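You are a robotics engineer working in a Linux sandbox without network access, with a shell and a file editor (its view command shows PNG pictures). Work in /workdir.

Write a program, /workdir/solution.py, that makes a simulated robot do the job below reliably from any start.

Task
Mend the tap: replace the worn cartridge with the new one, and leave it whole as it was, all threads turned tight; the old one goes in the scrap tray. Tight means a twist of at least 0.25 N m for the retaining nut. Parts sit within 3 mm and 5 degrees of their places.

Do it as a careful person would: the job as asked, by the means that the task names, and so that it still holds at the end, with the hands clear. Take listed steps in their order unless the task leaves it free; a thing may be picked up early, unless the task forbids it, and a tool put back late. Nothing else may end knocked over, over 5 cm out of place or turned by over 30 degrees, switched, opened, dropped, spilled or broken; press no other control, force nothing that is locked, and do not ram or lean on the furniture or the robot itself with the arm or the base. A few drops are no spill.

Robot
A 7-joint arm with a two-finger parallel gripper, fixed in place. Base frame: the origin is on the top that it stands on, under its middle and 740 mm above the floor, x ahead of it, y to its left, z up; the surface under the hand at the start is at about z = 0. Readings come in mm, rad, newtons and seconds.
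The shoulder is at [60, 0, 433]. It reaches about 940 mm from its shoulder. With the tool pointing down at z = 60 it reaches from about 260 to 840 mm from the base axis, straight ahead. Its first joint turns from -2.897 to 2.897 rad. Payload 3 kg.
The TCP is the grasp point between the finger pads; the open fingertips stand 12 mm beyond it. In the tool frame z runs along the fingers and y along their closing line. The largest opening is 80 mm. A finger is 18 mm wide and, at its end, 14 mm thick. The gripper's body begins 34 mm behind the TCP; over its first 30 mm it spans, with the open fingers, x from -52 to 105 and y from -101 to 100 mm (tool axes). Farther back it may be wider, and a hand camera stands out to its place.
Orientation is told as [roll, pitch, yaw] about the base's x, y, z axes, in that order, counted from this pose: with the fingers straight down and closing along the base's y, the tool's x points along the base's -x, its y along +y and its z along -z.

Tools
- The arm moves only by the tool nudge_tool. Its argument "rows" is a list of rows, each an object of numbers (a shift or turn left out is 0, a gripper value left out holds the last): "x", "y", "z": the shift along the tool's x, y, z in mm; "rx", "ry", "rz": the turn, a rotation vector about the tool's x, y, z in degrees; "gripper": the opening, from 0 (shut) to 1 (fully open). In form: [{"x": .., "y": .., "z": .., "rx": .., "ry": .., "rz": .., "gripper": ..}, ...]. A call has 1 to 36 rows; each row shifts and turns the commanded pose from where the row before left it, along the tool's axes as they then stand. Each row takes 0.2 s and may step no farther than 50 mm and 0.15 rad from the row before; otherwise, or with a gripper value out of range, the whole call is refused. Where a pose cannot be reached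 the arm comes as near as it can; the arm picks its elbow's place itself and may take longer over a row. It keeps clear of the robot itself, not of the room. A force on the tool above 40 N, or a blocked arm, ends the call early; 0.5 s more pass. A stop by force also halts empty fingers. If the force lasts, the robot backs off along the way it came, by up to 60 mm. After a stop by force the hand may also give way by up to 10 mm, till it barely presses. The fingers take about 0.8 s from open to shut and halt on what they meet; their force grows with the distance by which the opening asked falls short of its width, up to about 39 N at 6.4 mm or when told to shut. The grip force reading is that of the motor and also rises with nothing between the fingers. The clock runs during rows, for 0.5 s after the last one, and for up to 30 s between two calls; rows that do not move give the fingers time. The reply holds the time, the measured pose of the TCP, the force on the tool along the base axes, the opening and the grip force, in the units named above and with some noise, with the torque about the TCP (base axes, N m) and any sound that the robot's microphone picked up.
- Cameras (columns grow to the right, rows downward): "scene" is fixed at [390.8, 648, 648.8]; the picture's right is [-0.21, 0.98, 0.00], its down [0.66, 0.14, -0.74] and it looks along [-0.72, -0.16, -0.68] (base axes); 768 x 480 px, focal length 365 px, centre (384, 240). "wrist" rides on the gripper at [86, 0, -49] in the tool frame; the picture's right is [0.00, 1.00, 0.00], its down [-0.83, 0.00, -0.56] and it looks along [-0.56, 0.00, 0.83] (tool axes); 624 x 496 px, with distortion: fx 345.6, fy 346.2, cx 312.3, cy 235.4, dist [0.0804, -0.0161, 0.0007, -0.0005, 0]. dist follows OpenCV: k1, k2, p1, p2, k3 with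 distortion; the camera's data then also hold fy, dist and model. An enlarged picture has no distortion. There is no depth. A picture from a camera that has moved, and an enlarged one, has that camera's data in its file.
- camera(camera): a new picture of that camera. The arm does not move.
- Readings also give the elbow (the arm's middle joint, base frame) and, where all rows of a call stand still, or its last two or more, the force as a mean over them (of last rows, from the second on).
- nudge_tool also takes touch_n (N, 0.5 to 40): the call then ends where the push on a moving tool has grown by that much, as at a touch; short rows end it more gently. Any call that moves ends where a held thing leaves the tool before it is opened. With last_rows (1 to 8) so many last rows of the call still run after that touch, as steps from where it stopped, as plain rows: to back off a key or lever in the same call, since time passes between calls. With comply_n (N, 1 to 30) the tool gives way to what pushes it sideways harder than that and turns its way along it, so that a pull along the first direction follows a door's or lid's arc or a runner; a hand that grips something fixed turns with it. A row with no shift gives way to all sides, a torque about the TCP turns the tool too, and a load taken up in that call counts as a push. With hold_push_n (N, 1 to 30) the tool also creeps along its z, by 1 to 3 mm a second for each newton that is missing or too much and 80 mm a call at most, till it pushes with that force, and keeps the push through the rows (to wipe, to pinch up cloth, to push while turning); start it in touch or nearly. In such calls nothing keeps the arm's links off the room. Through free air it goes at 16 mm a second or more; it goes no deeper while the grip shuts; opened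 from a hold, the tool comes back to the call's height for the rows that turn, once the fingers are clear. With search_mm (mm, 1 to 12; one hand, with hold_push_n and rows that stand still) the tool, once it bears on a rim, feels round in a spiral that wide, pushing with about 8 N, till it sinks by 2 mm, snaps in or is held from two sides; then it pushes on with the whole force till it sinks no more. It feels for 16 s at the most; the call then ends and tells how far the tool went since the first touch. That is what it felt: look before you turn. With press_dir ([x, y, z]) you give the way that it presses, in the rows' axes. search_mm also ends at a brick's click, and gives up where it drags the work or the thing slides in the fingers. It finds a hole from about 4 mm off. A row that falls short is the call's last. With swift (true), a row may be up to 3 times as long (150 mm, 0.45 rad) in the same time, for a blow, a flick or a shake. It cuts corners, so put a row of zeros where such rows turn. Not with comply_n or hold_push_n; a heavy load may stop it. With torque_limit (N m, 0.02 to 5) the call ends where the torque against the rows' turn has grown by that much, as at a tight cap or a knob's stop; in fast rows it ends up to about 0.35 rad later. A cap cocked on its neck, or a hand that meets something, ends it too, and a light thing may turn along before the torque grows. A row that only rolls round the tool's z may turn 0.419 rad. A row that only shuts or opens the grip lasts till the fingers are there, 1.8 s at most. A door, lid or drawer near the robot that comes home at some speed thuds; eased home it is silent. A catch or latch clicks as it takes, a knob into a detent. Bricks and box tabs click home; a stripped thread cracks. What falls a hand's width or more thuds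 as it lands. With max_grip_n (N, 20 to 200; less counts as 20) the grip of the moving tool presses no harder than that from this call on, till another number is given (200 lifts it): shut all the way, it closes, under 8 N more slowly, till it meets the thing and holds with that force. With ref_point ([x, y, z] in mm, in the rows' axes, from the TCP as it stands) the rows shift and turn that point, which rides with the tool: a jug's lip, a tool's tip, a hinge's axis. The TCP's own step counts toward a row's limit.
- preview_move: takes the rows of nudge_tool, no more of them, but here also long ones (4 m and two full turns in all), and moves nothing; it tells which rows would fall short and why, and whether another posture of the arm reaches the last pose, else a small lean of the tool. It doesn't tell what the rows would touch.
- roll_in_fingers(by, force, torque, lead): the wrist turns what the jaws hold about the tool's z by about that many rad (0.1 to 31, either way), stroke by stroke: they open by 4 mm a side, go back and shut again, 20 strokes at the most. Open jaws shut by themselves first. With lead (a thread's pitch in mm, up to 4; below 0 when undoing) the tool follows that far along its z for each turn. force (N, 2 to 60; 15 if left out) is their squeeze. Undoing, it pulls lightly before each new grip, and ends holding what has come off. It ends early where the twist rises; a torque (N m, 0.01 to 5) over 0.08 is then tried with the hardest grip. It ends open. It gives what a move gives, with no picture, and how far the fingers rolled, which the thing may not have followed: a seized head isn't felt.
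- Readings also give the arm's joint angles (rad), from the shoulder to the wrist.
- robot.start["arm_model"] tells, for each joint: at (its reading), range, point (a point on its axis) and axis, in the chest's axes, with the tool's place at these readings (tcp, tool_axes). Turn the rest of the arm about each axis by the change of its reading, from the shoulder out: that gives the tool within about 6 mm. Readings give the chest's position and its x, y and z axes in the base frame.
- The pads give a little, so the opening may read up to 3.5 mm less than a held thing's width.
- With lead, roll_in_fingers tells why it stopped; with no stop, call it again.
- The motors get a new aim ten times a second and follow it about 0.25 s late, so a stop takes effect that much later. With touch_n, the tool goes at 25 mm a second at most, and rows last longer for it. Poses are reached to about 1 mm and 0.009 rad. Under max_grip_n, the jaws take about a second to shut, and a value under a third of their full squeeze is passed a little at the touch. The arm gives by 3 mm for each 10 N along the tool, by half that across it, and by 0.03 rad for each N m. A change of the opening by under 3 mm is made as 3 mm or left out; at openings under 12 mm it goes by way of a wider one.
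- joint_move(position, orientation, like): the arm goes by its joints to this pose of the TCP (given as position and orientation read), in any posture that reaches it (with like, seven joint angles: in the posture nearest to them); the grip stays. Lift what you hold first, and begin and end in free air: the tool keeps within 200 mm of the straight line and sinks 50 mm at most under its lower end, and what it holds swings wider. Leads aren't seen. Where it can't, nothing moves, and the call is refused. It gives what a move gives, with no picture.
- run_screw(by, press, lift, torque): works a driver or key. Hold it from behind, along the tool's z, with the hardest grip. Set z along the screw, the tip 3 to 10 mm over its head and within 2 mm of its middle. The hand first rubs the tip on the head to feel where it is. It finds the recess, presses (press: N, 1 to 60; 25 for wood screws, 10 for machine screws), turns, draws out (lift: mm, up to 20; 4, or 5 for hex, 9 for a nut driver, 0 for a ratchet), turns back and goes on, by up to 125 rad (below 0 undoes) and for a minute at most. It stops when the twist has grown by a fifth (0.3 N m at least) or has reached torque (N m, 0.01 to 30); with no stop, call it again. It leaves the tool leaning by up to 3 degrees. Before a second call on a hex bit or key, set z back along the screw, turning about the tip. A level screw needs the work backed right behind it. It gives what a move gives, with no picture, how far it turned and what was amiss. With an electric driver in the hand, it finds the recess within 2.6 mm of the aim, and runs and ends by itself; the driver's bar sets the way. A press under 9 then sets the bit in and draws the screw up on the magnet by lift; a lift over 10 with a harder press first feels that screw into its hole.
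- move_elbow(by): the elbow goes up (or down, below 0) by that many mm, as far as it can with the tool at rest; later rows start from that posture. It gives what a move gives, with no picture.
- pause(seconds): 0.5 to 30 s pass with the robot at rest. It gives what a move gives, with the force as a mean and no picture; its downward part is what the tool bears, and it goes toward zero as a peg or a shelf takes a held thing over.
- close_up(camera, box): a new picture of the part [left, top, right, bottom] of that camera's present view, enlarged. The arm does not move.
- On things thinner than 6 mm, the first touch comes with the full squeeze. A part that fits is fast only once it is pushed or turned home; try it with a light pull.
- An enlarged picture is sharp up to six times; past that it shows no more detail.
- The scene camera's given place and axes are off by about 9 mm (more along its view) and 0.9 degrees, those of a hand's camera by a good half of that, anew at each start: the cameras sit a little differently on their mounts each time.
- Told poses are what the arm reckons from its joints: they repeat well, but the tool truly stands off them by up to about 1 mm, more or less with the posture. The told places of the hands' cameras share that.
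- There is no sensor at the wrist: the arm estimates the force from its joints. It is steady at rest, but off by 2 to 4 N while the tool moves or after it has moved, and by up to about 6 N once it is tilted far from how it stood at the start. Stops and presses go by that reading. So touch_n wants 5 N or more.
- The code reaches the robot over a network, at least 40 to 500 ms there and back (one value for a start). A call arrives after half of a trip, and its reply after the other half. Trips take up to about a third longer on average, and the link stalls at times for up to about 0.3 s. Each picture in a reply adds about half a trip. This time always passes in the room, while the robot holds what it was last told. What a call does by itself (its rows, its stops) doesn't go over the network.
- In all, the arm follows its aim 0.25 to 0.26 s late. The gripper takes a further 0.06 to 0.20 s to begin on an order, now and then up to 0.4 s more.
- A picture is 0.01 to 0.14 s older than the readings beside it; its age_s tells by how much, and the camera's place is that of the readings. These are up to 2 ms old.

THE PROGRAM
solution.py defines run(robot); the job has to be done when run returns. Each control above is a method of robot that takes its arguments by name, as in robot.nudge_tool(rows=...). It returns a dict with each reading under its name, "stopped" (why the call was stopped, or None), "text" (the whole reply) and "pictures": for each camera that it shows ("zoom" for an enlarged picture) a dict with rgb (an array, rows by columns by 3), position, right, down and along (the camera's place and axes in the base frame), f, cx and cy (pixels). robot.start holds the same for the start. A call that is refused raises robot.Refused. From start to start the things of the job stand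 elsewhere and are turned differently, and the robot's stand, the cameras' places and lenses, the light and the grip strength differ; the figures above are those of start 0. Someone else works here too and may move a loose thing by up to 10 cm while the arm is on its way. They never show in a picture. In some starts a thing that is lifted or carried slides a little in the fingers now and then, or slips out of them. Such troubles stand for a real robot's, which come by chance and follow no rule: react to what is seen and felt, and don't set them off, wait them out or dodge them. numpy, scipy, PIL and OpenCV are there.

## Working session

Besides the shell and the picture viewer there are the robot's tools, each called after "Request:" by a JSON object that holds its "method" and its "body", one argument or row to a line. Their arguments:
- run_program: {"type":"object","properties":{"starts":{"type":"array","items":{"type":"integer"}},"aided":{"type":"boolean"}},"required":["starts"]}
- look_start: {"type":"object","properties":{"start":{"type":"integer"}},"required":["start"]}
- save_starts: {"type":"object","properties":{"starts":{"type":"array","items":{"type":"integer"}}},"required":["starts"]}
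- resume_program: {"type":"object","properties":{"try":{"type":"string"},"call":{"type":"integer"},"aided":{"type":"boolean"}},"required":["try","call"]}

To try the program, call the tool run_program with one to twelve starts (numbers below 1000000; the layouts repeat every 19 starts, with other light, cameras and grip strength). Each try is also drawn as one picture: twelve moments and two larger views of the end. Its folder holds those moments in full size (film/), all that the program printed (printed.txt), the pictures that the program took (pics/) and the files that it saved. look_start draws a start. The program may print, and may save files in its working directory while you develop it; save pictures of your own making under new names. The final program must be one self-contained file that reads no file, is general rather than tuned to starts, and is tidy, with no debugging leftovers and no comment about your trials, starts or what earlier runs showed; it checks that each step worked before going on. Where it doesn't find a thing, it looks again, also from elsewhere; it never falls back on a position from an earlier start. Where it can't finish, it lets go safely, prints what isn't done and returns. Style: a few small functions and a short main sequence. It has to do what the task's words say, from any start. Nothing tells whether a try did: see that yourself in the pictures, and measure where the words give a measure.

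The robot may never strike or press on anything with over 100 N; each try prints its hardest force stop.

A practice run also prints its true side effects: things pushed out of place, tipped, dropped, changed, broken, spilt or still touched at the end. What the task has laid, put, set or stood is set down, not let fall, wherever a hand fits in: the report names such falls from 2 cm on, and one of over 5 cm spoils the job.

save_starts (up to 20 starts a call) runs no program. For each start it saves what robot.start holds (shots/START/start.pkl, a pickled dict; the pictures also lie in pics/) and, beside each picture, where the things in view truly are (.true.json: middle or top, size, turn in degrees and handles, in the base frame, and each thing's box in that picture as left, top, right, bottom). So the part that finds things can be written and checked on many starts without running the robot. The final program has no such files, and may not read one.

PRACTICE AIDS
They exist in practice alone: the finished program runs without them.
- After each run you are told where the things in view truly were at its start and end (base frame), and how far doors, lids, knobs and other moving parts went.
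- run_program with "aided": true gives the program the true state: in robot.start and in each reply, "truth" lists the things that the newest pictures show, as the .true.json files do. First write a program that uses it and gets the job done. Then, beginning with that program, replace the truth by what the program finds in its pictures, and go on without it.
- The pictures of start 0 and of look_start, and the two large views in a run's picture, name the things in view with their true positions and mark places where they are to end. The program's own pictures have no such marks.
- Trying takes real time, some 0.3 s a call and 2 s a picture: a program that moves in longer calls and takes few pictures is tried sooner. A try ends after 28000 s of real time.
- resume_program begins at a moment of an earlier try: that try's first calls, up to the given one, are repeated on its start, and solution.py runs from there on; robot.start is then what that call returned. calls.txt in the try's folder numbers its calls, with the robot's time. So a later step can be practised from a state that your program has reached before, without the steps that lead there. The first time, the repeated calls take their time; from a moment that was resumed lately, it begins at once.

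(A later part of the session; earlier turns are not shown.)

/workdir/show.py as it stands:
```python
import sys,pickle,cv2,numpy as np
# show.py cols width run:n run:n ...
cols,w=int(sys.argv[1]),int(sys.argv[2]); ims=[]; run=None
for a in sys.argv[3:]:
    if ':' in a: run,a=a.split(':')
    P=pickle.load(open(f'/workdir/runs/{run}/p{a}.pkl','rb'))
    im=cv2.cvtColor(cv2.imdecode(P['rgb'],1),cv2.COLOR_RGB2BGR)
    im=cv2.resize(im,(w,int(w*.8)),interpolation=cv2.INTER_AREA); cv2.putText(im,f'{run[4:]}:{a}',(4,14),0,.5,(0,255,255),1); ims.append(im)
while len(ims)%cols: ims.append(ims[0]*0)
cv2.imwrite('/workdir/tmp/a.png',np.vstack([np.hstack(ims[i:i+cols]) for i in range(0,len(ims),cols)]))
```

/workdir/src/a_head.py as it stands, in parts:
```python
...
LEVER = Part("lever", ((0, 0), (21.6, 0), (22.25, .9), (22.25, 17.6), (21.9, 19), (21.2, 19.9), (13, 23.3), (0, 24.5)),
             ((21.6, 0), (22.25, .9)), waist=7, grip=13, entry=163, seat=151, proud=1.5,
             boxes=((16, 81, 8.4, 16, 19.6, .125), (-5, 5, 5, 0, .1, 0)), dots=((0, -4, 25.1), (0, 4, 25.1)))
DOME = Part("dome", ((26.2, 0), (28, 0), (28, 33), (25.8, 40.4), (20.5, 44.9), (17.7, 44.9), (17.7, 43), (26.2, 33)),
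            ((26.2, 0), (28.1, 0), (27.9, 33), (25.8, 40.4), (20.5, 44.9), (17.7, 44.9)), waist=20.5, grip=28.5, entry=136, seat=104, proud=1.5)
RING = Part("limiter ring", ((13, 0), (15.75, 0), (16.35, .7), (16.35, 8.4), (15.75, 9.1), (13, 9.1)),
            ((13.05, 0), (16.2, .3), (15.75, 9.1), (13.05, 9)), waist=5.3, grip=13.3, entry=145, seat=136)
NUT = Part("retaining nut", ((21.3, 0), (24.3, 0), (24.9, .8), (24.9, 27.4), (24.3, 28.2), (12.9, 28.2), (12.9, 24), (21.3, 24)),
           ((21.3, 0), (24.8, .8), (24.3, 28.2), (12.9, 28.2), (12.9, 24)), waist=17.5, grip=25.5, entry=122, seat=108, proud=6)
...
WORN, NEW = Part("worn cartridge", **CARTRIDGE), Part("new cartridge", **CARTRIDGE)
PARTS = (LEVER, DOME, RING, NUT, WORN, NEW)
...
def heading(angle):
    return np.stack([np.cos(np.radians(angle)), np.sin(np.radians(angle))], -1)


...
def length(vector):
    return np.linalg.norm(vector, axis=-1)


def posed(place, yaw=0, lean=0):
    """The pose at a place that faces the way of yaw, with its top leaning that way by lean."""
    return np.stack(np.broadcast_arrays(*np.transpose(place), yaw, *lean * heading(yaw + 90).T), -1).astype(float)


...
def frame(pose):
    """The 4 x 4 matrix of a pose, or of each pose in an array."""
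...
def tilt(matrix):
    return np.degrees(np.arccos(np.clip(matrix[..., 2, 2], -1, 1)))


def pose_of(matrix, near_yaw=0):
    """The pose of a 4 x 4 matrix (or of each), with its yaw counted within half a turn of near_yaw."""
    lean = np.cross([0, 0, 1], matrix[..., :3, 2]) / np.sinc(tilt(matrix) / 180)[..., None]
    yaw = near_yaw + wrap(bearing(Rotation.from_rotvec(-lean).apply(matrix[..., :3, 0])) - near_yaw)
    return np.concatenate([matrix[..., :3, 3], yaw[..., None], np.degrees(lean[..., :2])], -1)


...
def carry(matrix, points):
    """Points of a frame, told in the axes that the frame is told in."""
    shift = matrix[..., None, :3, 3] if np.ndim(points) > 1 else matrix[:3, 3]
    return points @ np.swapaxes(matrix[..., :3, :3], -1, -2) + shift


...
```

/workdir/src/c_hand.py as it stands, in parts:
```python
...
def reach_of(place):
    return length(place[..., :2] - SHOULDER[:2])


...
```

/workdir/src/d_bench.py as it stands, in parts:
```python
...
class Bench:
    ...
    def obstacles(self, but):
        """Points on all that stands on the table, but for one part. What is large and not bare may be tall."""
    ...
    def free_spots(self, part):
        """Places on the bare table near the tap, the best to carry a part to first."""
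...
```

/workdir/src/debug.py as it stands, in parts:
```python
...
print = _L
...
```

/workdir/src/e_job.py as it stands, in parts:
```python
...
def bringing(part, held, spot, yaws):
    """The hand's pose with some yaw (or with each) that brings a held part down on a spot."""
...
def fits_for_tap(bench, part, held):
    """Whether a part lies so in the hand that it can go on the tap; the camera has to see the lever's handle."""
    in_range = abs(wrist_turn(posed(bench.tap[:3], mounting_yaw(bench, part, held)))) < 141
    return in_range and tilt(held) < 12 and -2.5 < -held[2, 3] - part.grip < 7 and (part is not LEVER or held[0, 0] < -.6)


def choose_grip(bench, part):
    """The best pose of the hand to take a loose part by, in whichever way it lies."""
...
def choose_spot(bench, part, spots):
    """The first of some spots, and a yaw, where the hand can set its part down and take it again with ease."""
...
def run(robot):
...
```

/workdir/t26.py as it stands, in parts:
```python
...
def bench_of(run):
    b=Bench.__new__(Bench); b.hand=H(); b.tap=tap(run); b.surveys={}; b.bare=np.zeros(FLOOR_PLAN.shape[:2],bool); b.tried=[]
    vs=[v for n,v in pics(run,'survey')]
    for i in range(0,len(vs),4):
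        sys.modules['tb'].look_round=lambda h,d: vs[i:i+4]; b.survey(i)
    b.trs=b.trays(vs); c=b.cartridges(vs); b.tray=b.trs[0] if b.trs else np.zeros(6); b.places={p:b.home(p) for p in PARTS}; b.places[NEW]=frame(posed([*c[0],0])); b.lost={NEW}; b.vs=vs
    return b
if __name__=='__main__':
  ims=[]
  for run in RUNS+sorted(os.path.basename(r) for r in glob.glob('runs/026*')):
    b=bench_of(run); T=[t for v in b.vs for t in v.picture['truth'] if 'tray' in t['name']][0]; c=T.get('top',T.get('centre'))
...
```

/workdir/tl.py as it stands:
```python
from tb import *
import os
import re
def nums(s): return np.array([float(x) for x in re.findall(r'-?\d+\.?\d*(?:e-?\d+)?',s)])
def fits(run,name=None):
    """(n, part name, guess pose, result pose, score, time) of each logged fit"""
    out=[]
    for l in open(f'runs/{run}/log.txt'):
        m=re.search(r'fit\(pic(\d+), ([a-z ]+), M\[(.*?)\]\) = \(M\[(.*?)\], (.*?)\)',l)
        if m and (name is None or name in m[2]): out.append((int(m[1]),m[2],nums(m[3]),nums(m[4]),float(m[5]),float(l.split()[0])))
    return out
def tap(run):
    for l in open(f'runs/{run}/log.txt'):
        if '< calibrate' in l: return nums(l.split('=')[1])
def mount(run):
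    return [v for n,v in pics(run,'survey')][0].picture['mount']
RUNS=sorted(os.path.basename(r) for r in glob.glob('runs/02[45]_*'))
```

```bash
cd /workdir; export OMP_NUM_THREADS=1
cat > t28.py <<'E'
from t26 import *
from scipy.spatial import cKDTree
R=RUNS+sorted(os.path.basename(r) for r in glob.glob('runs/026*'))
def rest(part,kind,xy,yaw,rng):
    if kind=='up': M=frame(posed([0,0,0],yaw))
    elif kind=='down': M=frame(posed([0,0,0],yaw,176 if part is LEVER else 180))
    else:
        sg=rng.choice([-1,1]); roll=(90*sg-10*sg) if part is LEVER else rng.uniform(-120,120)+180
        M=frame(posed([0,0,0],yaw,90 if kind=='side' else 119))@frame(posed([0,0,0],roll))
    M[:3,3]=np.r_[xy-M[:2,2]*part.height/2,-carry(M,part.skin)[:,2].min()]
    return M
CASES=[(LEVER,'up'),(LEVER,'down'),(LEVER,'side'),(LEVER,'119'),(DOME,'up'),(DOME,'down'),(DOME,'side'),(RING,'up'),(NUT,'up'),(NUT,'down'),(NUT,'side'),(NEW,'up'),(NEW,'side'),(NEW,'side')]
def job(i):
    rng=np.random.default_rng(i); run=R[rng.integers(len(R))]; b=bench_of(run); part,kind=CASES[i%len(CASES)]
    for p in PARTS[:PARTS.index(part)]: b.places.pop(p)
    if part is NEW: b.places.pop(WORN,None)
    P=b.obstacles(part); tree=cKDTree(P[:,:2])
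    while 1:
        xy=b.tap[:2]+rng.uniform(45,190)*heading(rng.uniform(0,360)); M=rest(part,kind,xy,rng.uniform(0,360),rng)
        loc=carry(np.linalg.inv(frame(b.tap)),np.r_[xy,0]); g=30 if abs(loc[0])<50 and abs(loc[1])<63 else 0
        if (abs(carry(np.linalg.inv(frame(b.tray)),np.r_[xy,0]))[:2]<[70,50]).all(): g=4
        M[2,3]+=g; S=carry(M,part.skin); Q=P[P[:,2]>g+1]
        if cKDTree(Q[:,:2]).query(S[:,:2])[0].min()>4: break
    b.places[part]=M; out='%d %s %s %s d%d g%d r%d:'%(i,run[9:],part.name[-5:],kind,length(xy-b.tap[:2]),g,reach_of(xy)); t0=time.time()
    try:
        for k in range(5):
            gr=choose_grip(b,part); h=b.hand.held=np.linalg.inv(frame(gr))@b.places[part]
            out+=' grip L%d a%d'%(tilt(frame(gr)),tilt(h))
            if fits_for_tap(b,part,h): return 'OK '+out+' %.0fs'%(time.time()-t0)
            spot,yaw=choose_spot(b,part,b.free_spots(part)); M=frame(bringing(part,h,spot,yaw))@h; t=tilt(M); out+=' put t%d d%d'%(t,length(spot-b.tap[:3]))
            if t<45: M=frame(posed(spot,pose_of(M)[3]))
            elif t<135:
                M[:3,:3]=Rotation.from_rotvec(np.cross([0,0,1],M[:3,2])/np.sin(np.radians(t))*(90-t),degrees=True).as_matrix()@M[:3,:3]; M[2,3]-=carry(M,part.skin)[:,2].min()
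            b.places[part]=M
        return 'LOOP '+out
    except Trouble as e: return 'FAIL '+out+' '+str(e)[:14]
if __name__=='__main__':
    from multiprocessing import Pool
    I=[int(a) for a in sys.argv[1:]] or range(112)
    with Pool(2) as p: print('\n'.join(p.map(job,I,1)))
E
nohup python3 t28.py > tmp/t28.txt 2>&1 &
```

```text
(no output)
```

Request:
{"method": "run_program", "body": {
  "starts": [38,41,47,51,54,56],
  "aided": true
}}

```text
start 38: the program ran to its end; ended at 635 s after 365 calls; force stops 0; side effects: none; picture: runs/028_start38/film.png
truly, at the start (base frame, mm): new cartridge middle [-4.0, 545.0, 37.0], turned 126.0 degrees; cover dome middle [114.0, 360.0, 126.0], turned 90.0 degrees; mixer lever middle [144.0, 360.0, 167.0], turned 90.0 degrees; scrap tray top [80.0, 736.0, 4.0], turned -31.0 degrees; tap leaflet middle [-213.0, 575.0, 133.0], turned 105.0 degrees
truly, at the end (base frame, mm): cover dome middle [114.0, 360.0, 126.0], turned 97.0 degrees; mixer lever middle [144.0, 360.0, 167.0], turned 91.0 degrees; worn cartridge middle [74.0, 728.0, 41.0], turned 24.0 degrees; scrap tray top [80.0, 736.0, 4.0], turned -31.0 degrees
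returned

start 41: the program ran to its end; ended at 799 s after 417 calls; force stops 0; side effects: none; picture: runs/028_start41/film.png
truly, at the start (base frame, mm): new cartridge middle [280.0, 224.0, 37.0], turned -50.0 degrees; cover dome middle [443.0, 462.0, 126.0], turned -135.0 degrees; mixer lever middle [421.0, 484.0, 167.0], turned -135.0 degrees; scrap tray top [436.0, 302.0, 4.0], turned -154.0 degrees; scrap tray middle [436.0, 302.0, 14.0], turned -154.0 degrees; tap leaflet middle [512.0, 46.0, 133.0], turned -143.0 degrees
truly, at the end (base frame, mm): new cartridge middle [280.0, 224.0, 37.0], turned -50.0 degrees; limiter ring middle [594.0, 346.0, 5.0], turned 175.0 degrees; retaining nut middle [265.0, 465.0, 14.0], turned -67.0 degrees; cover dome middle [308.0, 376.0, 22.0], turned 130.0 degrees; mixer lever middle [624.0, 426.0, 15.0], turned 70.0 degrees; worn cartridge middle [551.0, 390.0, 37.0], turned 54.0 degrees; scrap tray top [436.0, 302.0, 4.0], turned -154.0 degrees; scrap tray middle [436.0, 302.0, 14.0], turned -154.0 degrees; tap leaflet middle [512.0, 46.0, 133.0], turned -143.0 degrees
322 Trying again, as the scrap tray was not found.
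377 Trying again, as there is no room for the worn cartridge.
420 Trying again, as there is no room for the worn cartridge.
500 Trying again, as the scrap tray was not found.
550 Trying again, as there is no room for the worn cartridge.
596 Trying again, as there is no room for the worn cartridge.
682 Trying again, as the scrap tray was not found.
735 Trying again, as there is no room for the worn cartridge.
775 Trying again, as there is no room for the worn cartridge.
798 Stopped, as there is no room for the worn cartridge. Not done: scrap the worn cartridge, refit the new cartridge, refit the retaining nut, refit the limiter ring, refit the dome, refit the lever
returned

start 47: the program ran to its end; ended at 929 s after 425 calls; force stops 0; side effects: none; picture: runs/028_start47/film.png
truly, at the start (base frame, mm): new cartridge middle [689.0, 513.0, 37.0], turned 20.0 degrees; cover dome middle [370.0, 209.0, 126.0], turned 45.0 degrees; mixer lever middle [392.0, 188.0, 167.0], turned 45.0 degrees; scrap tray top [440.0, 451.0, 4.0], turned -107.0 degrees
truly, at the end (base frame, mm): new cartridge middle [689.0, 513.0, 37.0], turned 20.0 degrees; cover dome middle [384.0, 46.0, 22.0], turned 11.0 degrees; mixer lever middle [257.0, 302.0, 15.0], turned 15.0 degrees; worn cartridge middle [341.0, 329.0, 37.0], turned 17.0 degrees; scrap tray top [440.0, 451.0, 4.0], turned -107.0 degrees; scrap tray middle [440.0, 451.0, 14.0], turned -107.0 degrees; tap leaflet middle [131.0, 475.0, 133.0], turned 45.0 degrees
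374 Trying again, as the scrap tray was not found.
435 Trying again, as there is no room for the worn cartridge.
485 Trying again, as there is no room for the worn cartridge.
581 Trying again, as the scrap tray was not found.
649 Trying again, as there is no room for the worn cartridge.
693 Trying again, as there is no room for the worn cartridge.
788 Trying again, as the scrap tray was not found.
856 Trying again, as there is no room for the worn cartridge.
902 Trying again, as there is no room for the worn cartridge.
928 Stopped, as there is no room for the worn cartridge. Not done: scrap the worn cartridge, refit the new cartridge, refit the retaining nut, refit the limiter ring, refit the dome, refit the lever
returned

start 51: the program ran to its end; ended at 1257 s after 606 calls; force stops 0; side effects: none; picture: runs/028_start51/film.png
truly, at the start (base frame, mm): new cartridge middle [592.0, 601.0, 37.0], turned -127.0 degrees; cover dome middle [335.0, 245.0, 126.0], turned 45.0 degrees; mixer lever middle [356.0, 224.0, 167.0], turned 45.0 degrees; scrap tray top [526.0, 399.0, 4.0], turned -99.0 degrees; tap leaflet middle [206.0, 518.0, 133.0], turned 45.0 degrees; scrap tray middle [526.0, 399.0, 14.0], turned -99.0 degrees
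truly, at the end (base frame, mm): new cartridge middle [592.0, 601.0, 37.0], turned -127.0 degrees; limiter ring middle [402.0, 422.0, 5.0], turned 153.0 degrees; retaining nut middle [221.0, 299.0, 14.0], turned -21.0 degrees; cover dome middle [312.0, 391.0, 22.0], turned 94.0 degrees; mixer lever middle [515.0, 192.0, 18.0], turned 34.0 degrees; worn cartridge middle [492.0, 257.0, 37.0], turned 175.0 degrees; scrap tray top [526.0, 399.0, 4.0], turned -99.0 degrees; scrap tray middle [526.0, 399.0, 14.0], turned -99.0 degrees; tap leaflet middle [204.0, 521.0, 133.0], turned 46.0 degrees
59 Trying again, as a part slipped out of the fingers.
163 Trying again, as something has come in the way of the lever.
227 Trying again, as the hand met something by the lever.
471 Trying again, as a part slipped out of the fingers.
760 Trying again, as the scrap tray was not found.
812 Trying again, as there is no room for the worn cartridge.
850 Trying again, as there is no room for the worn cartridge.
1002 Trying again, as the scrap tray was not found.
1055 Trying again, as there is no room for the worn cartridge.
1096 Trying again, as there is no room for the worn cartridge.
1181 Trying again, as the scrap tray was not found.
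1236 Trying again, as there is no room for the worn cartridge.
1257 Stopped, as there is no room for the worn cartridge. Not done: scrap the worn cartridge, refit the new cartridge, refit the retaining nut, refit the limiter ring, refit the dome, refit the lever
returned

start 54: the program ran to its end; ended at 969 s after 487 calls; force stops 0; side effects: none; picture: runs/028_start54/film.png
truly, at the start (base frame, mm): new cartridge middle [812.0, -105.0, 37.0], turned -30.0 degrees; cover dome middle [410.0, -114.0, 126.0], turned 0.0 degrees; mixer lever middle [410.0, -144.0, 167.0], turned 0.0 degrees; scrap tray top [621.0, -20.0, 4.0], turned -154.0 degrees
truly, at the end (base frame, mm): new cartridge middle [812.0, -105.0, 37.0], turned -30.0 degrees; limiter ring middle [309.0, -255.0, 5.0], turned -12.0 degrees; retaining nut middle [579.0, -164.0, 14.0], turned 166.0 degrees; cover dome middle [399.0, 15.0, 22.0], turned 28.0 degrees; mixer lever middle [520.0, -229.0, 12.0], turned 87.0 degrees; worn cartridge middle [492.0, -27.0, 17.0], turned 38.0 degrees; scrap tray top [621.0, -20.0, 4.0], turned -154.0 degrees; scrap tray middle [621.0, -20.0, 14.0], turned -154.0 degrees; tap leaflet middle [618.0, 241.0, 133.0], turned 8.0 degrees
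75 Trying again, as a part slipped out of the fingers.
175 Trying again, as a part slipped out of the fingers.
219 Trying again, as the arm did not get to a place.
536 Trying again, as the scrap tray was not found.
599 Trying again, as there is no room for the worn cartridge.
637 Trying again, as there is no room for the worn cartridge.
675 Trying again, as a part slipped out of the fingers.
780 Trying again, as the scrap tray was not found.
835 Trying again, as there is no room for the worn cartridge.
876 Trying again, as there is no room for the worn cartridge.
925 Trying again, as a part slipped out of the fingers.
963 Trying again, as a part slipped out of the fingers.
969 Stopped, as a part slipped out of the fingers. Not done: scrap the worn cartridge, refit the new cartridge, refit the retaining nut, refit the limiter ring, refit the dome, refit the lever
returned

start 56: the program ran to its end; ended at 808 s after 463 calls; force stops 0; side effects: none; picture: runs/028_start56/film.png
truly, at the start (base frame, mm): new cartridge middle [237.0, 260.0, 37.0], turned -41.0 degrees; cover dome middle [372.0, 533.0, 126.0], turned -135.0 degrees; mixer lever middle [351.0, 554.0, 167.0], turned -135.0 degrees; scrap tray top [373.0, 360.0, 4.0], turned -79.0 degrees; tap leaflet middle [489.0, 131.0, 133.0], turned -139.0 degrees; scrap tray middle [373.0, 360.0, 14.0], turned -79.0 degrees
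truly, at the end (base frame, mm): new cartridge middle [237.0, 260.0, 37.0], turned -41.0 degrees; limiter ring middle [191.0, 554.0, 5.0], turned -166.0 degrees; retaining nut middle [551.0, 525.0, 14.0], turned -101.0 degrees; cover dome middle [163.0, 400.0, 22.0], turned 135.0 degrees; mixer lever middle [535.0, 449.0, 15.0], turned 60.0 degrees; worn cartridge middle [163.0, 479.0, 37.0], turned 50.0 degrees; scrap tray top [373.0, 360.0, 4.0], turned -79.0 degrees; scrap tray middle [373.0, 360.0, 14.0], turned -79.0 degrees
127 Trying again, as a part slipped out of the fingers.
165 Trying again, as a part slipped out of the fingers.
383 Trying again, as the scrap tray was not found.
433 Trying again, as there is no room for the worn cartridge.
471 Trying again, as there is no room for the worn cartridge.
545 Trying again, as the scrap tray was not found.
593 Trying again, as there is no room for the worn cartridge.
631 Trying again, as there is no room for the worn cartridge.
707 Trying again, as the scrap tray was not found.
753 Trying again, as there is no room for the worn cartridge.
787 Trying again, as there is no room for the worn cartridge.
808 Stopped, as there is no room for the worn cartridge. Not done: scrap the worn cartridge, refit the new cartridge, refit the retaining nut, refit the limiter ring, refit the dome, refit the lever
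returned
```

```bash
cd /workdir; ./lg 028_start41 270 378 170 | grep -v "nudge" | head -70; sort tmp/t28.txt | cut -c1-150 | grep -v ^OK; grep -c ^OK tmp/t28.txt
```

```text
 270.2 > do(worn cartridge)
 270.2 > take_off(worn cartridge)
 270.2 > hover(worn cartridge, M[442.97 461.76 92. 134.98 0. -0. ], [442.97 461.76 132.3 95.33 -0. -0. ])
 274.6 > grasp(worn cartridge, M[442.97 461.76 92. 134.98 0. -0. ], [442.97 461.76 132.3 95.33 -0. -0. ])
 283.3 > find_tray()
 283.3 > watch([440. 302.5 0. 26.57 -0. 0. ], 83.52, 300)
 285.5 #158 pic | ring [594.0, 346.0, 5.0] y175 t0 z0.0 | nut [265.0, 465.0, 14.0] y-67 t0 z0.0 | cartridge [433.0, 264.0, 297.0] y-147 t0 z260.0
 285.5 < glance() = True [437.5 302.5 0. 26.57 -0. 0. ]
 285.5 > set_down(worn cartridge, arr)
 285.5 #159 pic | cartridge [433.0, 265.0, 297.0] y-147 t0 z260.0
 285.5 < fit((pic159), worn cartridge, M[434.62 262.72 259.9 122.82 -0.09 0.1 ]) = (3.31, M[434.81 263.16 259.45 119.82 -0.13 0.14])
 285.5 < measure(worn cartridge) = True M[ 0.21 -0.13 -40.48 36.57 0.04 0.04]
 285.5 < choose_spot(worn cartridge, arr) = ([437.5 302.5 4. ], _)
 288.0 #161 pic | cartridge [435.0, 304.0, 217.0] y-125 t0 z180.0
 288.0 < glance() = True [436.76 302.06 0. 30.96 -0. 0. ]
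 288.0 #162 pic
 288.0 < fit((pic162), worn cartridge, M[436.73 303.09 180.3 141.5 0.05 -0.11]) = (3.59, M[436.56 303.12 180.28 140.75 0.05 0.02])
 288.0 < measure(worn cartridge) = True M[ 0.28 0.03 -40.51 35.83 0.17 0. ]
 296.9 < settled(worn cartridge, M[436.69 302.1 3.56 140.73 -0.18 0.24]) = M[436.69 302.1 4. 140.73 0. 0. ]
 296.9 > let_go()
 298.2 > draw_back()
 301.9 > find_tray()
 301.9 > watch([436.76 302.06 0. 30.96 -0. 0. ], 83.72, 300)
 303.3 #170 pic | cartridge [435.0, 303.0, 41.0] y-125 t0 z4.0
 303.3 < glance() = False [436.76 302.06 0. 30.96 -0. 0. ]
 303.3 > watch([436.76 302.06 0. 30.96 -0. 0. ], 173.72, 300)
 306.8 #172 pic
 306.8 < glance() = False [436.76 302.06 0. 30.96 -0. 0. ]
 306.8 > watch([436.76 302.06 0. 30.96 -0. 0. ], -6.28, 300)
 312.9 #174 pic
 312.9 < glance() = False [436.76 302.06 0. 30.96 -0. 0. ]
 312.9 > watch([436.76 302.06 0. 30.96 -0. 0. ], 38.72, 300)
 315.4 #176 pic
 315.4 < glance() = False [436.76 302.06 0. 30.96 -0. 0. ]
 315.4 > watch([436.76 302.06 0. 30.96 -0. 0. ], 128.72, 300)
 319.0 #178 pic
 319.0 < glance() = False [436.76 302.06 0. 30.96 -0. 0. ]
 319.0 > watch([436.76 302.06 0. 30.96 -0. 0. ], 218.72, 300)
 322.5 #180 pic
 322.5 < glance() = False [436.76 302.06 0. 30.96 -0. 0. ]
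 322.5 Trying again, as the scrap tray was not found.
 322.5 > recover(worn cartridge)
 322.5 > let_go()
 324.3 > draw_back()
 324.3 < draw_back = False
 324.3 > locate(worn cartridge)
 324.3 > examine(worn cartridge, [436.69 302.1 0. ])
 324.3 > watch([436.69 302.1 0. ], 17.75)
 330.5 #183 pic
 330.5 < glance() = False [436.76 302.06 0. 30.96 -0. 0. ]
 330.5 #184 pic
 330.5 > watch([436.69 302.1 0. ], 87.75)
 334.0 #186 pic
 334.0 < glance() = False [436.76 302.06 0. 30.96 -0. 0. ]
 334.0 #187 pic
 334.0 > watch([436.69 302.1 0. ], 157.75)
 337.4 #189 pic
 337.4 < glance() = False [436.76 302.06 0. 30.96 -0. 0. ]
 337.4 #190 pic
 337.4 < recognise((pic184, pic187, pic190), worn cartridge, [436.69 302.1 0. ]) = (2.79, M[436.89 301.72 3.79 143.71 -0.03 -0.02]) cpu 16
 337.4 < examine = (2.79, M[436.89 301.72 3.79 143.71 -0.03 -0.02])
 337.4 < settled(worn cartridge, M[436.89 301.72 3.79 143.71 -0.03 -0.02]) = M[436.89 301.72 4. 143.71 0. 0. ]
 337.4 > pick_up(worn cartridge)
 337.4 < choose_grip(worn cartridge) = [436.89 301.72 44.3 -36.29 0. 0. ]
 337.4 > hover(worn cartridge, M[436.89 301.72 4. 143.71 0. 0. ], [436.89 301.72 44.3 -36.29 0. 0. ])
 363.7 #194 pic
 363.7 < fit((pic194), worn cartridge, M[436.89 301.72 4. 143.71 0. 0. ]) = (3.16, M[437.06 301.74 4. 144.17 0. 0. ])
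 363.7 > grasp(worn cartridge, M[437.06 301.74 4. 144.17 0. 0. ], [437.06 301.74 44.3 -35.83 0. 0. ])
 369.8 > draw_back()
 373.3 > find_tray()
FAIL 111 33 ridge side d69 g30 r275: the hand canno
FAIL 24 30 g nut side d103 g0 r269: the hand canno
FAIL 3 4 lever 119 d58 g30 r327: the hand canno
FAIL 37 23 g nut down d140 g4 r489: the hand canno
FAIL 38 25 g nut side d64 g30 r389: the hand canno
FAIL 41 14 ridge side d131 g0 r457: the hand canno
FAIL 44 14 lever side d143 g0 r209: the hand canno
FAIL 66 7 g nut side d159 g0 r188: the hand canno
FAIL 69 21 ridge side d121 g0 r518: the hand canno
FAIL 72 7 lever side d148 g0 r377: the hand canno
FAIL 82 15 ridge side d168 g0 r818: the hand canno
FAIL 83 17 ridge side d51 g30 r343: the hand canno
FAIL 86 7 lever side d98 g0 r341: the hand canno
99
```

```bash
cd /workdir; python3 show.py 3 500 028_start41:158 161 170 172 183 186; ./lg 028_start41 337 364 220 | grep "#"
```

```text
 337.4 #188 nudge_10 [473.7 287.8 237. 157.7 -0.1 0.1] F [-2.0, -0.6, -0.9] Tz -0.06 gap 65.8 q3 0.3 
 337.4 #189 pic
 337.4 #190 pic
 356.2 #191 nudge_2 [473.7 287.6 237. 158. -0.1 0. ] F [-2.3, 0.0, -0.9] Tz -0.06 gap 50.7 q3 0.3 
 362.1 #192 nudge_26 [436.6 303.9 236.6 -36.6 0.1 -0.3] F [-1.4, 0.9, 0.4] Tz 0.12 gap 50.7 q3 -0.0 
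 363.7 #193 nudge_4 [437.2 303. 104.6 -36.4 0.1 -0.1] F [-0.8, -0.9, 0.6] Tz 0.02 gap 50.7 q3 -0.0 
 363.7 #194 pic
```

View /workdir/tmp/a.png

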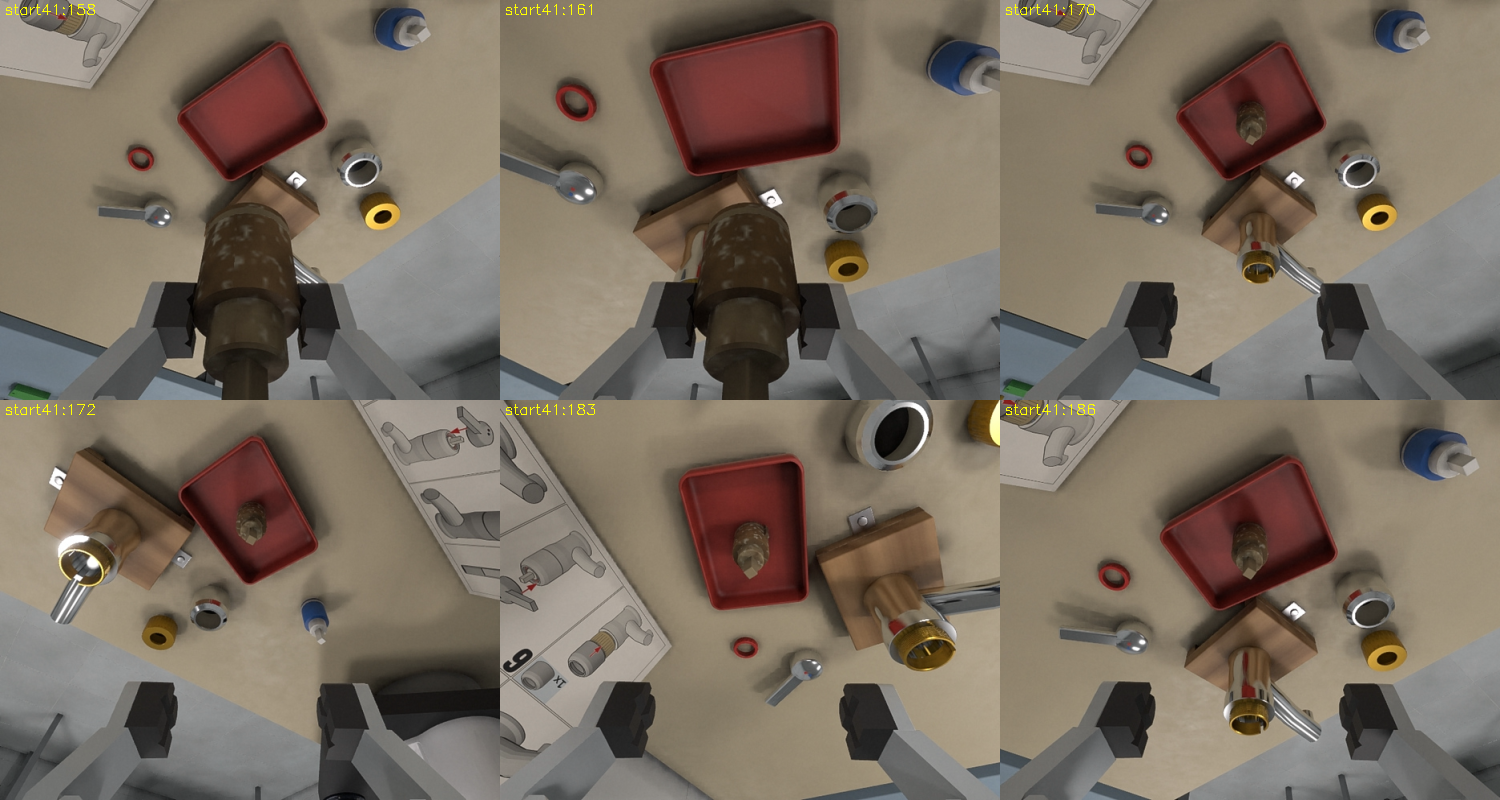

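```bash
cd /workdir; ./lg 028_start51 50 300 210 | grep -v "glance\|watch\|nudge_[0-9]* \[[-0-9.]* [-0-9.]* 23[0-9]\.\|pic$" | cut -c1-200 | head -90
```

```text
 50.2 #36 nudge_1 {'touch_n': 10} [335. 245. 165.6 135. 0.2 -0.2] F [0.9, -0.5, -0.8] Tz 0.06 gap 60.1 q3 -0.2 
 51.9 #37 nudge_2 [334.9 244.8 165.6 135. 0.2 -0.2] F [0.9, -0.6, -0.8] Tz 0.05 gap 44.6 q3 -0.2 
 53.7 #38 nudge_6 [334.5 244.5 178.8 135. 0.2 -0.2] F [1.4, -1.2, -1.0] Tz -0.14 gap 44.6 q3 -0.2 {'heard': 'pop'}
 54.5 #39 nudge_1 [334.6 244.6 194.2 135. 0.2 -0.2] F [-0.2, -1.8, -0.8] Tz 0.02 gap 44.6 q3 -0.2 
 54.5 > set_down(lever, arr, 3)
 54.5 #40 pic | lever [356.0, 224.0, 195.0] y45 t0 z180.0
 54.5 < fit((pic40), lever, M[334.42 243.89 179.75 -45.1 -0.09 -0.14]) = (2.75, M[333.25 244.93 178.65 -45.62 -0.78 -0.65])
 54.5 < measure(lever) = True M[ 1.49 0.1 -14.09 179.44 0.36 0.85]
 54.5 < choose_spot(lever, arr) = ([340. 420. 0.], _) cpu 2
 59.2 #41 nudge_6 [342.1 420.7 194.5 134.9 0.4 0.7] F [0.3, -0.9, -0.8] Tz 0.13 gap 0.7 q3 -0.2 STOP 6: the held thing left the tool
 59.2 Trying again, as a part slipped out of the fingers.
 59.2 > recover(lever)
 60.2 #42 nudge_2 [342.1 420.6 194.5 134.8 0.5 0.6] F [0.5, -0.9, -0.9] Tz 0.09 gap 0.0 q3 -0.2 
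 60.2 > let_go()
 61.4 #43 nudge_2 [342.1 420.6 194.4 134.8 0.5 0.6] F [0.4, -0.9, -1.0] Tz 0.08 gap 15.8 q3 -0.2 
 61.4 > draw_back()
 62.6 > locate(lever)
 62.6 > examine(lever, [341.73 419.74 0. ])
 64.2 #46 pic | lever [367.0, 530.0, 18.0] y-143 t90 z-12.0
 67.1 #49 pic | ring [335.0, 245.0, 140.0] y45 t0 z136.0 | cartridge [336.0, 244.0, 129.0] y45 t0 z92.0
 75.2 < recognise((pic47, pic50, pic53), lever, [341.73 419.74 0. ]) = (0.47, M[ 321.16 457.92 51.12 -148.15 -36.16 -57.2 ]) cpu 11
 75.2 < examine = (0.47, M[ 321.16 457.92 51.12 -148.15 -36.16 -57.2 ])
 87.8 #54 move_e0 {'by': 150} [309.2 442.8 236.6 -33.9 0. -0. ] F [0.8, 0.8, 0.6] Tz 0.14 gap 15.8 q3 -0.6 {'out of reach, approached ': 'row 1'}
 90.0 #55 nudge_7 [382.1 286.3 376.6 -48.3 -0.1 -0. ] F [0.3, 0.1, 0.3] Tz -0.19 gap 15.8 q3 -0.8 
 90.0 #56 pic | nut [335.0, 245.0, 122.0] y45 t0 z108.0
 91.3 #57 move_e0 {'by': 150} [382.1 286.2 376.4 -48.3 -0.2 0.1] F [1.9, -0.5, 0.2] Tz -0.03 gap 15.8 q3 -0.6 {'out of reach, approached ': 'row 1'}
 94.3 #58 nudge_12 [381.8 286.1 376.6 42. -0.1 0.1] F [0.7, -0.4, 0.4] Tz 0.05 gap 15.8 q3 -0.9 
 96.1 #60 move_e0 {'by': 150} [381.9 286.1 376.7 41.8 -0.2 0.2] F [0.6, -0.6, 1.4] Tz 0.14 gap 15.8 q3 -0.3 {'out of reach, approached ': 'row 1'}
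 99.1 #61 nudge_12 [381.5 286.4 376.8 131.8 0.2 -0.2] F [1.1, 1.6, -0.7] Tz 0.07 gap 15.8 q3 -0.5 
 100.2 #63 move_e0 {'by': 150} [381.6 286.3 376.8 131.5 0.1 -0.1] F [1.1, 1.6, -0.7] Tz 0.07 gap 15.8 q3 -0.5 {'out of reach, approached ': 'row 1'}
 103.2 #64 nudge_12 [381.7 286.8 376.4 221.6 0.2 -0. ] F [0.7, 0.3, -0.3] Tz -0.02 gap 15.8 q3 -0.7 
 103.2 > examine(lever, [355. 545. 0.])
 104.5 #66 move_e0 {'by': 150} [381.8 286.7 376.3 221.3 0.2 0.2] F [1.1, 0.9, -0.3] Tz 0.09 gap 15.8 q3 -0.6 {'out of reach, approached ': 'row 1'}
 118.8 < recognise((pic69, pic72, pic76), lever, [355. 545. 0.]) = (2.47, M[352.6 499.26 22.61 46.26 -71.97 -55.71]) cpu 11
 118.8 < examine = (2.47, M[352.6 499.26 22.61 46.26 -71.97 -55.71])
 118.8 < settled(lever, M[352.6 499.26 22.61 46.26 -71.97 -55.71]) = M[352.6 499.26 22.51 46.26 -71.97 -55.71]
 118.8 > pick_up(lever)
 118.8 < choose_grip(lever) = [349.24 504.28 25.2 126.17 10.09 18.12]
 118.8 > hover(lever, M[352.6 499.26 22.51 46.26 -71.97 -55.71], [349.24 504.28 25.2 126.17 10.09 18.12])
 133.8 #78 move_e0 {'by': 150} [320.6 564.7 236.1 -28.4 -0.2 0.1] F [1.6, -0.3, -0.2] Tz -0.01 gap 59.8 q3 -0.4 {'out of reach, approached ': 'row 1'}
 140.2 #80 nudge_5 [364.1 497.6 68.2 126.1 10.2 17.9] F [0.1, -0.9, 0.4] Tz 0.15 gap 59.8 q3 0.3 
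 140.2 < fit((pic81), lever, M[352.6 499.26 22.51 46.26 -71.97 -55.71]) = (3.36, M[352.23 498.94 22.51 45.51 -72.7 -54.76])
 140.2 > grasp(lever, M[352.23 498.94 22.51 45.51 -72.7 -54.76], [348.94 504. 25.2 125.41 10.33 17.98])
 142.8 #82 nudge_2 {'touch_n': 10} [350.2 503.7 29.5 125. 10.4 17.7] F [0.5, -0.9, 0.2] Tz 0.09 gap 60.1 q3 0.3 
 143.6 #83 nudge_1 {'touch_n': 10} [350. 505.3 26.9 125. 10.4 17.7] F [0.8, -0.6, -0.2] Tz 0.07 gap 60.1 q3 0.3 
 145.3 #84 nudge_2 [349.9 505.7 27. 125.4 10.6 18.2] F [1.1, -1.0, 3.5] Tz 0.08 gap 45.0 q3 0.3 
 145.3 > draw_back()
 146.7 #85 nudge_4 [368. 494. 82.2 125.4 10.6 18.2] F [-0.8, -0.5, -0.8] Tz 0.07 gap 45.0 q3 0.3 
 148.7 > set_down(lever, arr, 3)
 148.7 #87 pic | lever [384.0, 523.0, 227.0] y-106 t94 z199.0
 148.7 < fit((pic87), lever, M[371.63 488.71 231.26 45.43 -72.87 -54.79]) = (3.55, M[366.42 495.58 229.37 43.64 -73.28 -57.07])
 148.7 < measure(lever) = True M[ 0.4 -0.22 -5.39 -91.74 -1.5 112.15]
 148.7 < choose_spot(lever, arr) = ([505. 225. 0.], _) cpu 11
 163.4 #89 pic | lever [535.0, 213.0, 233.0] y-71 t92 z207.0
 163.4 < fit((pic90), lever, M[505.11 224.95 230.23 -47.31 -64.54 63.46]) = (3.03, M[504.9 224.62 230.5 -46.55 -71.06 64.97])
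 163.4 < measure(lever) = True M[ 0.14 -0.3 -5. -89.8 -6.45 117.72]
 163.4 Trying again, as something has come in the way of the lever.
 163.4 > recover(lever)
 165.1 > draw_back()
 165.1 < draw_back = False
 165.1 > set_down(lever, arr, 3)
 165.1 #92 pic | lever [535.0, 213.0, 233.0] y-71 t91 z207.0
 165.1 < fit((pic92), lever, M[505.06 224.67 230.62 -46.5 -71.1 64.92]) = (2.98, M[505.14 224.75 230.6 -46.75 -71.21 65.22])
 165.1 < measure(lever) = True M[ 0.25 -0.3 -5.06 -90.08 -6.28 118.03]
 165.1 < choose_spot(lever, arr) = ([400. 405. 0.], _) cpu 10
 181.0 #94 pic | lever [382.0, 431.0, 234.0] y147 t86 z206.0
 181.0 < fit((pic95), lever, M[400.29 405.19 229.8 102.76 26.87 -86.29]) = (2.81, M[399.68 404.84 229.12 97.71 21.53 -86.54])
 181.0 < measure(lever) = True M[ 0.53 -0.12 -5.98 -97.34 1.47 117.02]
 183.0 #96 nudge_4 [404.5 407.2 108.6 195.3 -7.3 26.1] F [-0.3, 0.8, -1.3] Tz 0.06 gap 44.3 q3 0.3 
 186.5 #97 nudge_3 {'touch_n': 8} [403.6 406.4 38.4 194.9 -6.7 26. ] F [-0.4, -0.6, 0.2] Tz 0.14 gap 44.3 q3 0.2 
 189.5 #98 nudge_16 {'touch_n': 5} [403.7 406.5 27.9 194.9 -6.8 25.9] F [0.3, -0.3, 1.3] Tz 0.01 gap 44.3 q3 0.2 STOP 12: touch
 189.5 < settled(lever, M[400.3 405.02 21.17 97.84 22.19 -87.45]) = M[400.3 405.02 22.26 97.84 22.19 -87.45]
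 189.5 > let_go()
 190.8 #99 nudge_2 [403.7 406.5 27.8 194.9 -6.7 26. ] F [0.5, 0.0, 0.9] Tz 0.0 gap 60.5 q3 0.2 
 190.8 > draw_back()
 192.3 #100 nudge_5 [429.4 413.9 81.9 194.9 -6.7 26. ] F [-0.6, 0.0, -1.5] Tz -0.02 gap 60.5 q3 0.2 
 194.4 > locate(lever)
 194.4 > examine(lever, [400.3 405.02 0. ])
 196.2 #103 pic | lever [378.0, 437.0, 18.0] y-74 t90 z-12.0
 208.0 < recognise((pic104, pic107, pic111), lever, [400.3 405.02 0. ]) = (2.45, M[400.73 411.45 21.39 115.23 23.99 -86.07]) cpu 12
 208.0 < examine = (2.45, M[400.73 411.45 21.39 115.23 23.99 -86.07])
 208.0 < settled(lever, M[400.73 411.45 21.39 115.23 23.99 -86.07]) = M[400.73 411.45 22.24 115.23 23.99 -86.07]
 208.0 > pick_up(lever)
 208.0 < choose_grip(lever) = [393.52 409.42 25.28 15.54 2.83 -8.92]
 208.0 > hover(lever, M[400.73 411.45 22.24 115.23 23.99 -86.07], [393.52 409.42 25.28 15.54 2.83 -8.92])
 225.1 #114 nudge_5 [387.4 408.7 72.1 15.6 2.7 -9.1] F [0.9, -0.2, 1.5] Tz 0.06 gap 60.5 q3 -0.2 
 225.1 < fit((pic115), lever, M[400.73 411.45 22.24 115.23 23.99 -86.07]) = (3.38, M[400.93 411.75 22.24 116.61 26.05 -85.47])
 225.1 > grasp(lever, M[400.93 411.75 22.24 116.61 26.05 -85.47], [393.77 409.55 25.28 16.92 3.05 -8.85])
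 227.8 #116 nudge_2 {'touch_n': 10} [393.1 410.8 39.8 16.6 3.1 -8.9] F [0.8, -0.1, 0.1] Tz -0.07 gap 60.5 q3 -0.1 STOP 2: touch
 227.8 Trying again, as the hand met something by the lever.
```

```bash
cd /workdir; cat > lq <<'E'
#!/bin/sh
# lq RUN FROM TO : condensed log
./lg $1 $2 $3 260 | grep -v "glance\|> watch\|pic$\|move_e0\|< examine\|draw_back\|let_go\|> recover\|> hover\|> grasp\|settled\|> set_down\|> locate" | awk '!(/nudge/ && !/STOP|heard|out of/)' | sed 's/ q3 [-0-9.]*//; s/ Tz [-0-9.]*//; s/Trying again, as/!!/; s/(pic[0-9]*, pic[0-9]*, \(pic[0-9]*\))/\1/; s/, M\[[^]]*\]) = / = /; s/{.touch_n.: \([0-9]*\)}/t\1/' | cut -c1-${4:-170}
E
chmod +x lq; ./lq 028_start51 227 600 | grep -v "| \(ring\|cartridge\|nut\|dome\)" | head -50
```

```text
 227.8 #116 nudge_2 t10 [393.1 410.8 39.8 16.6 3.1 -8.9] F [0.8, -0.1, 0.1] gap 60.5 STOP 2: touch
 227.8 !! the hand met something by the lever.
 232.4 > examine(lever, [400.73 411.45 0. ])
 237.0 #121 pic | lever [378.0, 437.0, 18.0] y-73 t90 z-12.0
 248.9 < recognise(pic129, lever, [400.73 411.45 0. ]) = (2.54, M[400.57 411.81 21.23 115.23 24.93 -85.64]) cpu 12
 248.9 > pick_up(lever)
 248.9 < choose_grip(lever) = [393.85 409.86 22.33 15.51 -11.59 7.92]
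 266.1 < fit((pic133), lever = (2.19, M[401.47 412.99 22.23 116.46 26.78 -85.08])
 275.0 #139 pic | lever [383.0, 448.0, 231.0] y-70 t90 z201.0
 275.0 < fit((pic139), lever = (3.74, M[408.44 424.79 234.25 119.96 32.44 -84.29])
 275.0 < measure(lever) = True M[ 6.23 0.57 0.1 94.24 6.22 -101.6 ]
 275.0 < choose_spot(lever, arr) = ([535. 225. 0.], _) cpu 4
 282.3 #141 pic | lever [519.0, 195.0, 235.0] y-46 t89 z212.0
 282.3 #142 pic | lever [520.0, 195.0, 235.0] y-49 t89 z212.0
 282.3 < fit((pic142), lever = (3.17, M[ 535.36 224.78 233.72 -145.93 74.93 47.79])
 282.3 < measure(lever) = True M[ 6.04 0.36 0.15 94.71 5.14 -100.99]
 290.5 #145 nudge_15 t5 [538.7 220.7 24.2 120.1 -9.6 -5.6] F [-0.7, -0.8, -0.3] gap 45.0 STOP 11: touch
 295.3 > do(dome)
 295.3 > take_off(dome)
 306.2 #155 nudge_6 [334.8 244.4 148.2 86.8 0.1 0.1] F [0.3, -0.1, 0.1] gap 55.4 {'heard': 'pop'}
 307.4 < fit((pic157), dome = (3.69, M[334.12 244.47 179.13 -45.01 0.06 -0.03])
 307.4 < measure(dome) = True M[ 1.29 -0.09 -29.37 -131.75 -0.13 -0.12]
 307.4 < choose_spot(dome, arr) = ([310. 390. 0.], _)
 310.5 < fit((pic160), dome = (3.99, M[310.06 389.95 178.93 2.93 0.37 -0.04])
 310.5 < measure(dome) = True M[ 1.32 -0.03 -29.34 -131.75 -0.09 -0.18]
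 318.6 #163 nudge_15 t5 [311.5 390. 30.1 135.2 -0. 0. ] F [0.9, -0.5, 0.4] gap 55.4 STOP 10: touch
 323.3 > do(ring)
 323.3 > take_off(ring)
 333.9 < fit((pic175), ring = (4.16, M[334.46 244.3 179.18 -45.17 0.21 -0.08])
 333.9 < measure(ring) = True M[ 0.66 0.07 -13.91 -131.87 0.07 -0.41]
 333.9 < choose_spot(ring, arr) = ([400. 420. 0.], _) cpu 4
 341.4 < fit((pic178), ring = (4.27, M[400.22 420.36 179.36 62.74 -0.28 0.23])
 341.4 < measure(ring) = True M[ 0.94 0.01 -14.09 -131.87 0.24 -0.53]
 349.5 #181 nudge_15 t5 [401.3 421.4 14.6 194.9 0.4 -1. ] F [-0.6, -0.1, 1.1] gap 31.3 STOP 11: touch
 354.3 > do(nut)
 354.3 > take_off(nut)
 367.4 > unscrew(0.00)
 369.8 > bite(0.75, -45)
 378.4 > bite(1.50, -45)
 387.3 > bite(2.25, -45)
 396.6 > bite(3.00, -45)
 405.8 > bite(3.75, -45)
 415.2 > bite(4.50, -45)
 425.1 > bite(5.25, -45)
 437.7 < fit((pic229), nut = (3.81, M[333.82 243.52 209.08 134.86 -0.71 0.47])
 437.7 < measure(nut) = True M[ 0.75 0.12 -25.95 -41.74 0.36 -0.47]
 437.7 < choose_spot(nut, arr) = ([220. 300. 0.], _) cpu 4
 445.5 < fit((pic233), nut = (3.97, M[220.27 300.98 208.59 63.49 0.41 0.02])
 445.5 < measure(nut) = True M[ 0.84 0.1 -26.05 -41.74 0.04 -0.44]
 453.8 #236 nudge_15 t5 [220.6 299.6 27.7 104.8 -0.1 -0.1] F [0.2, 0.9, 0.8] gap 48.6 STOP 10: touch
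```

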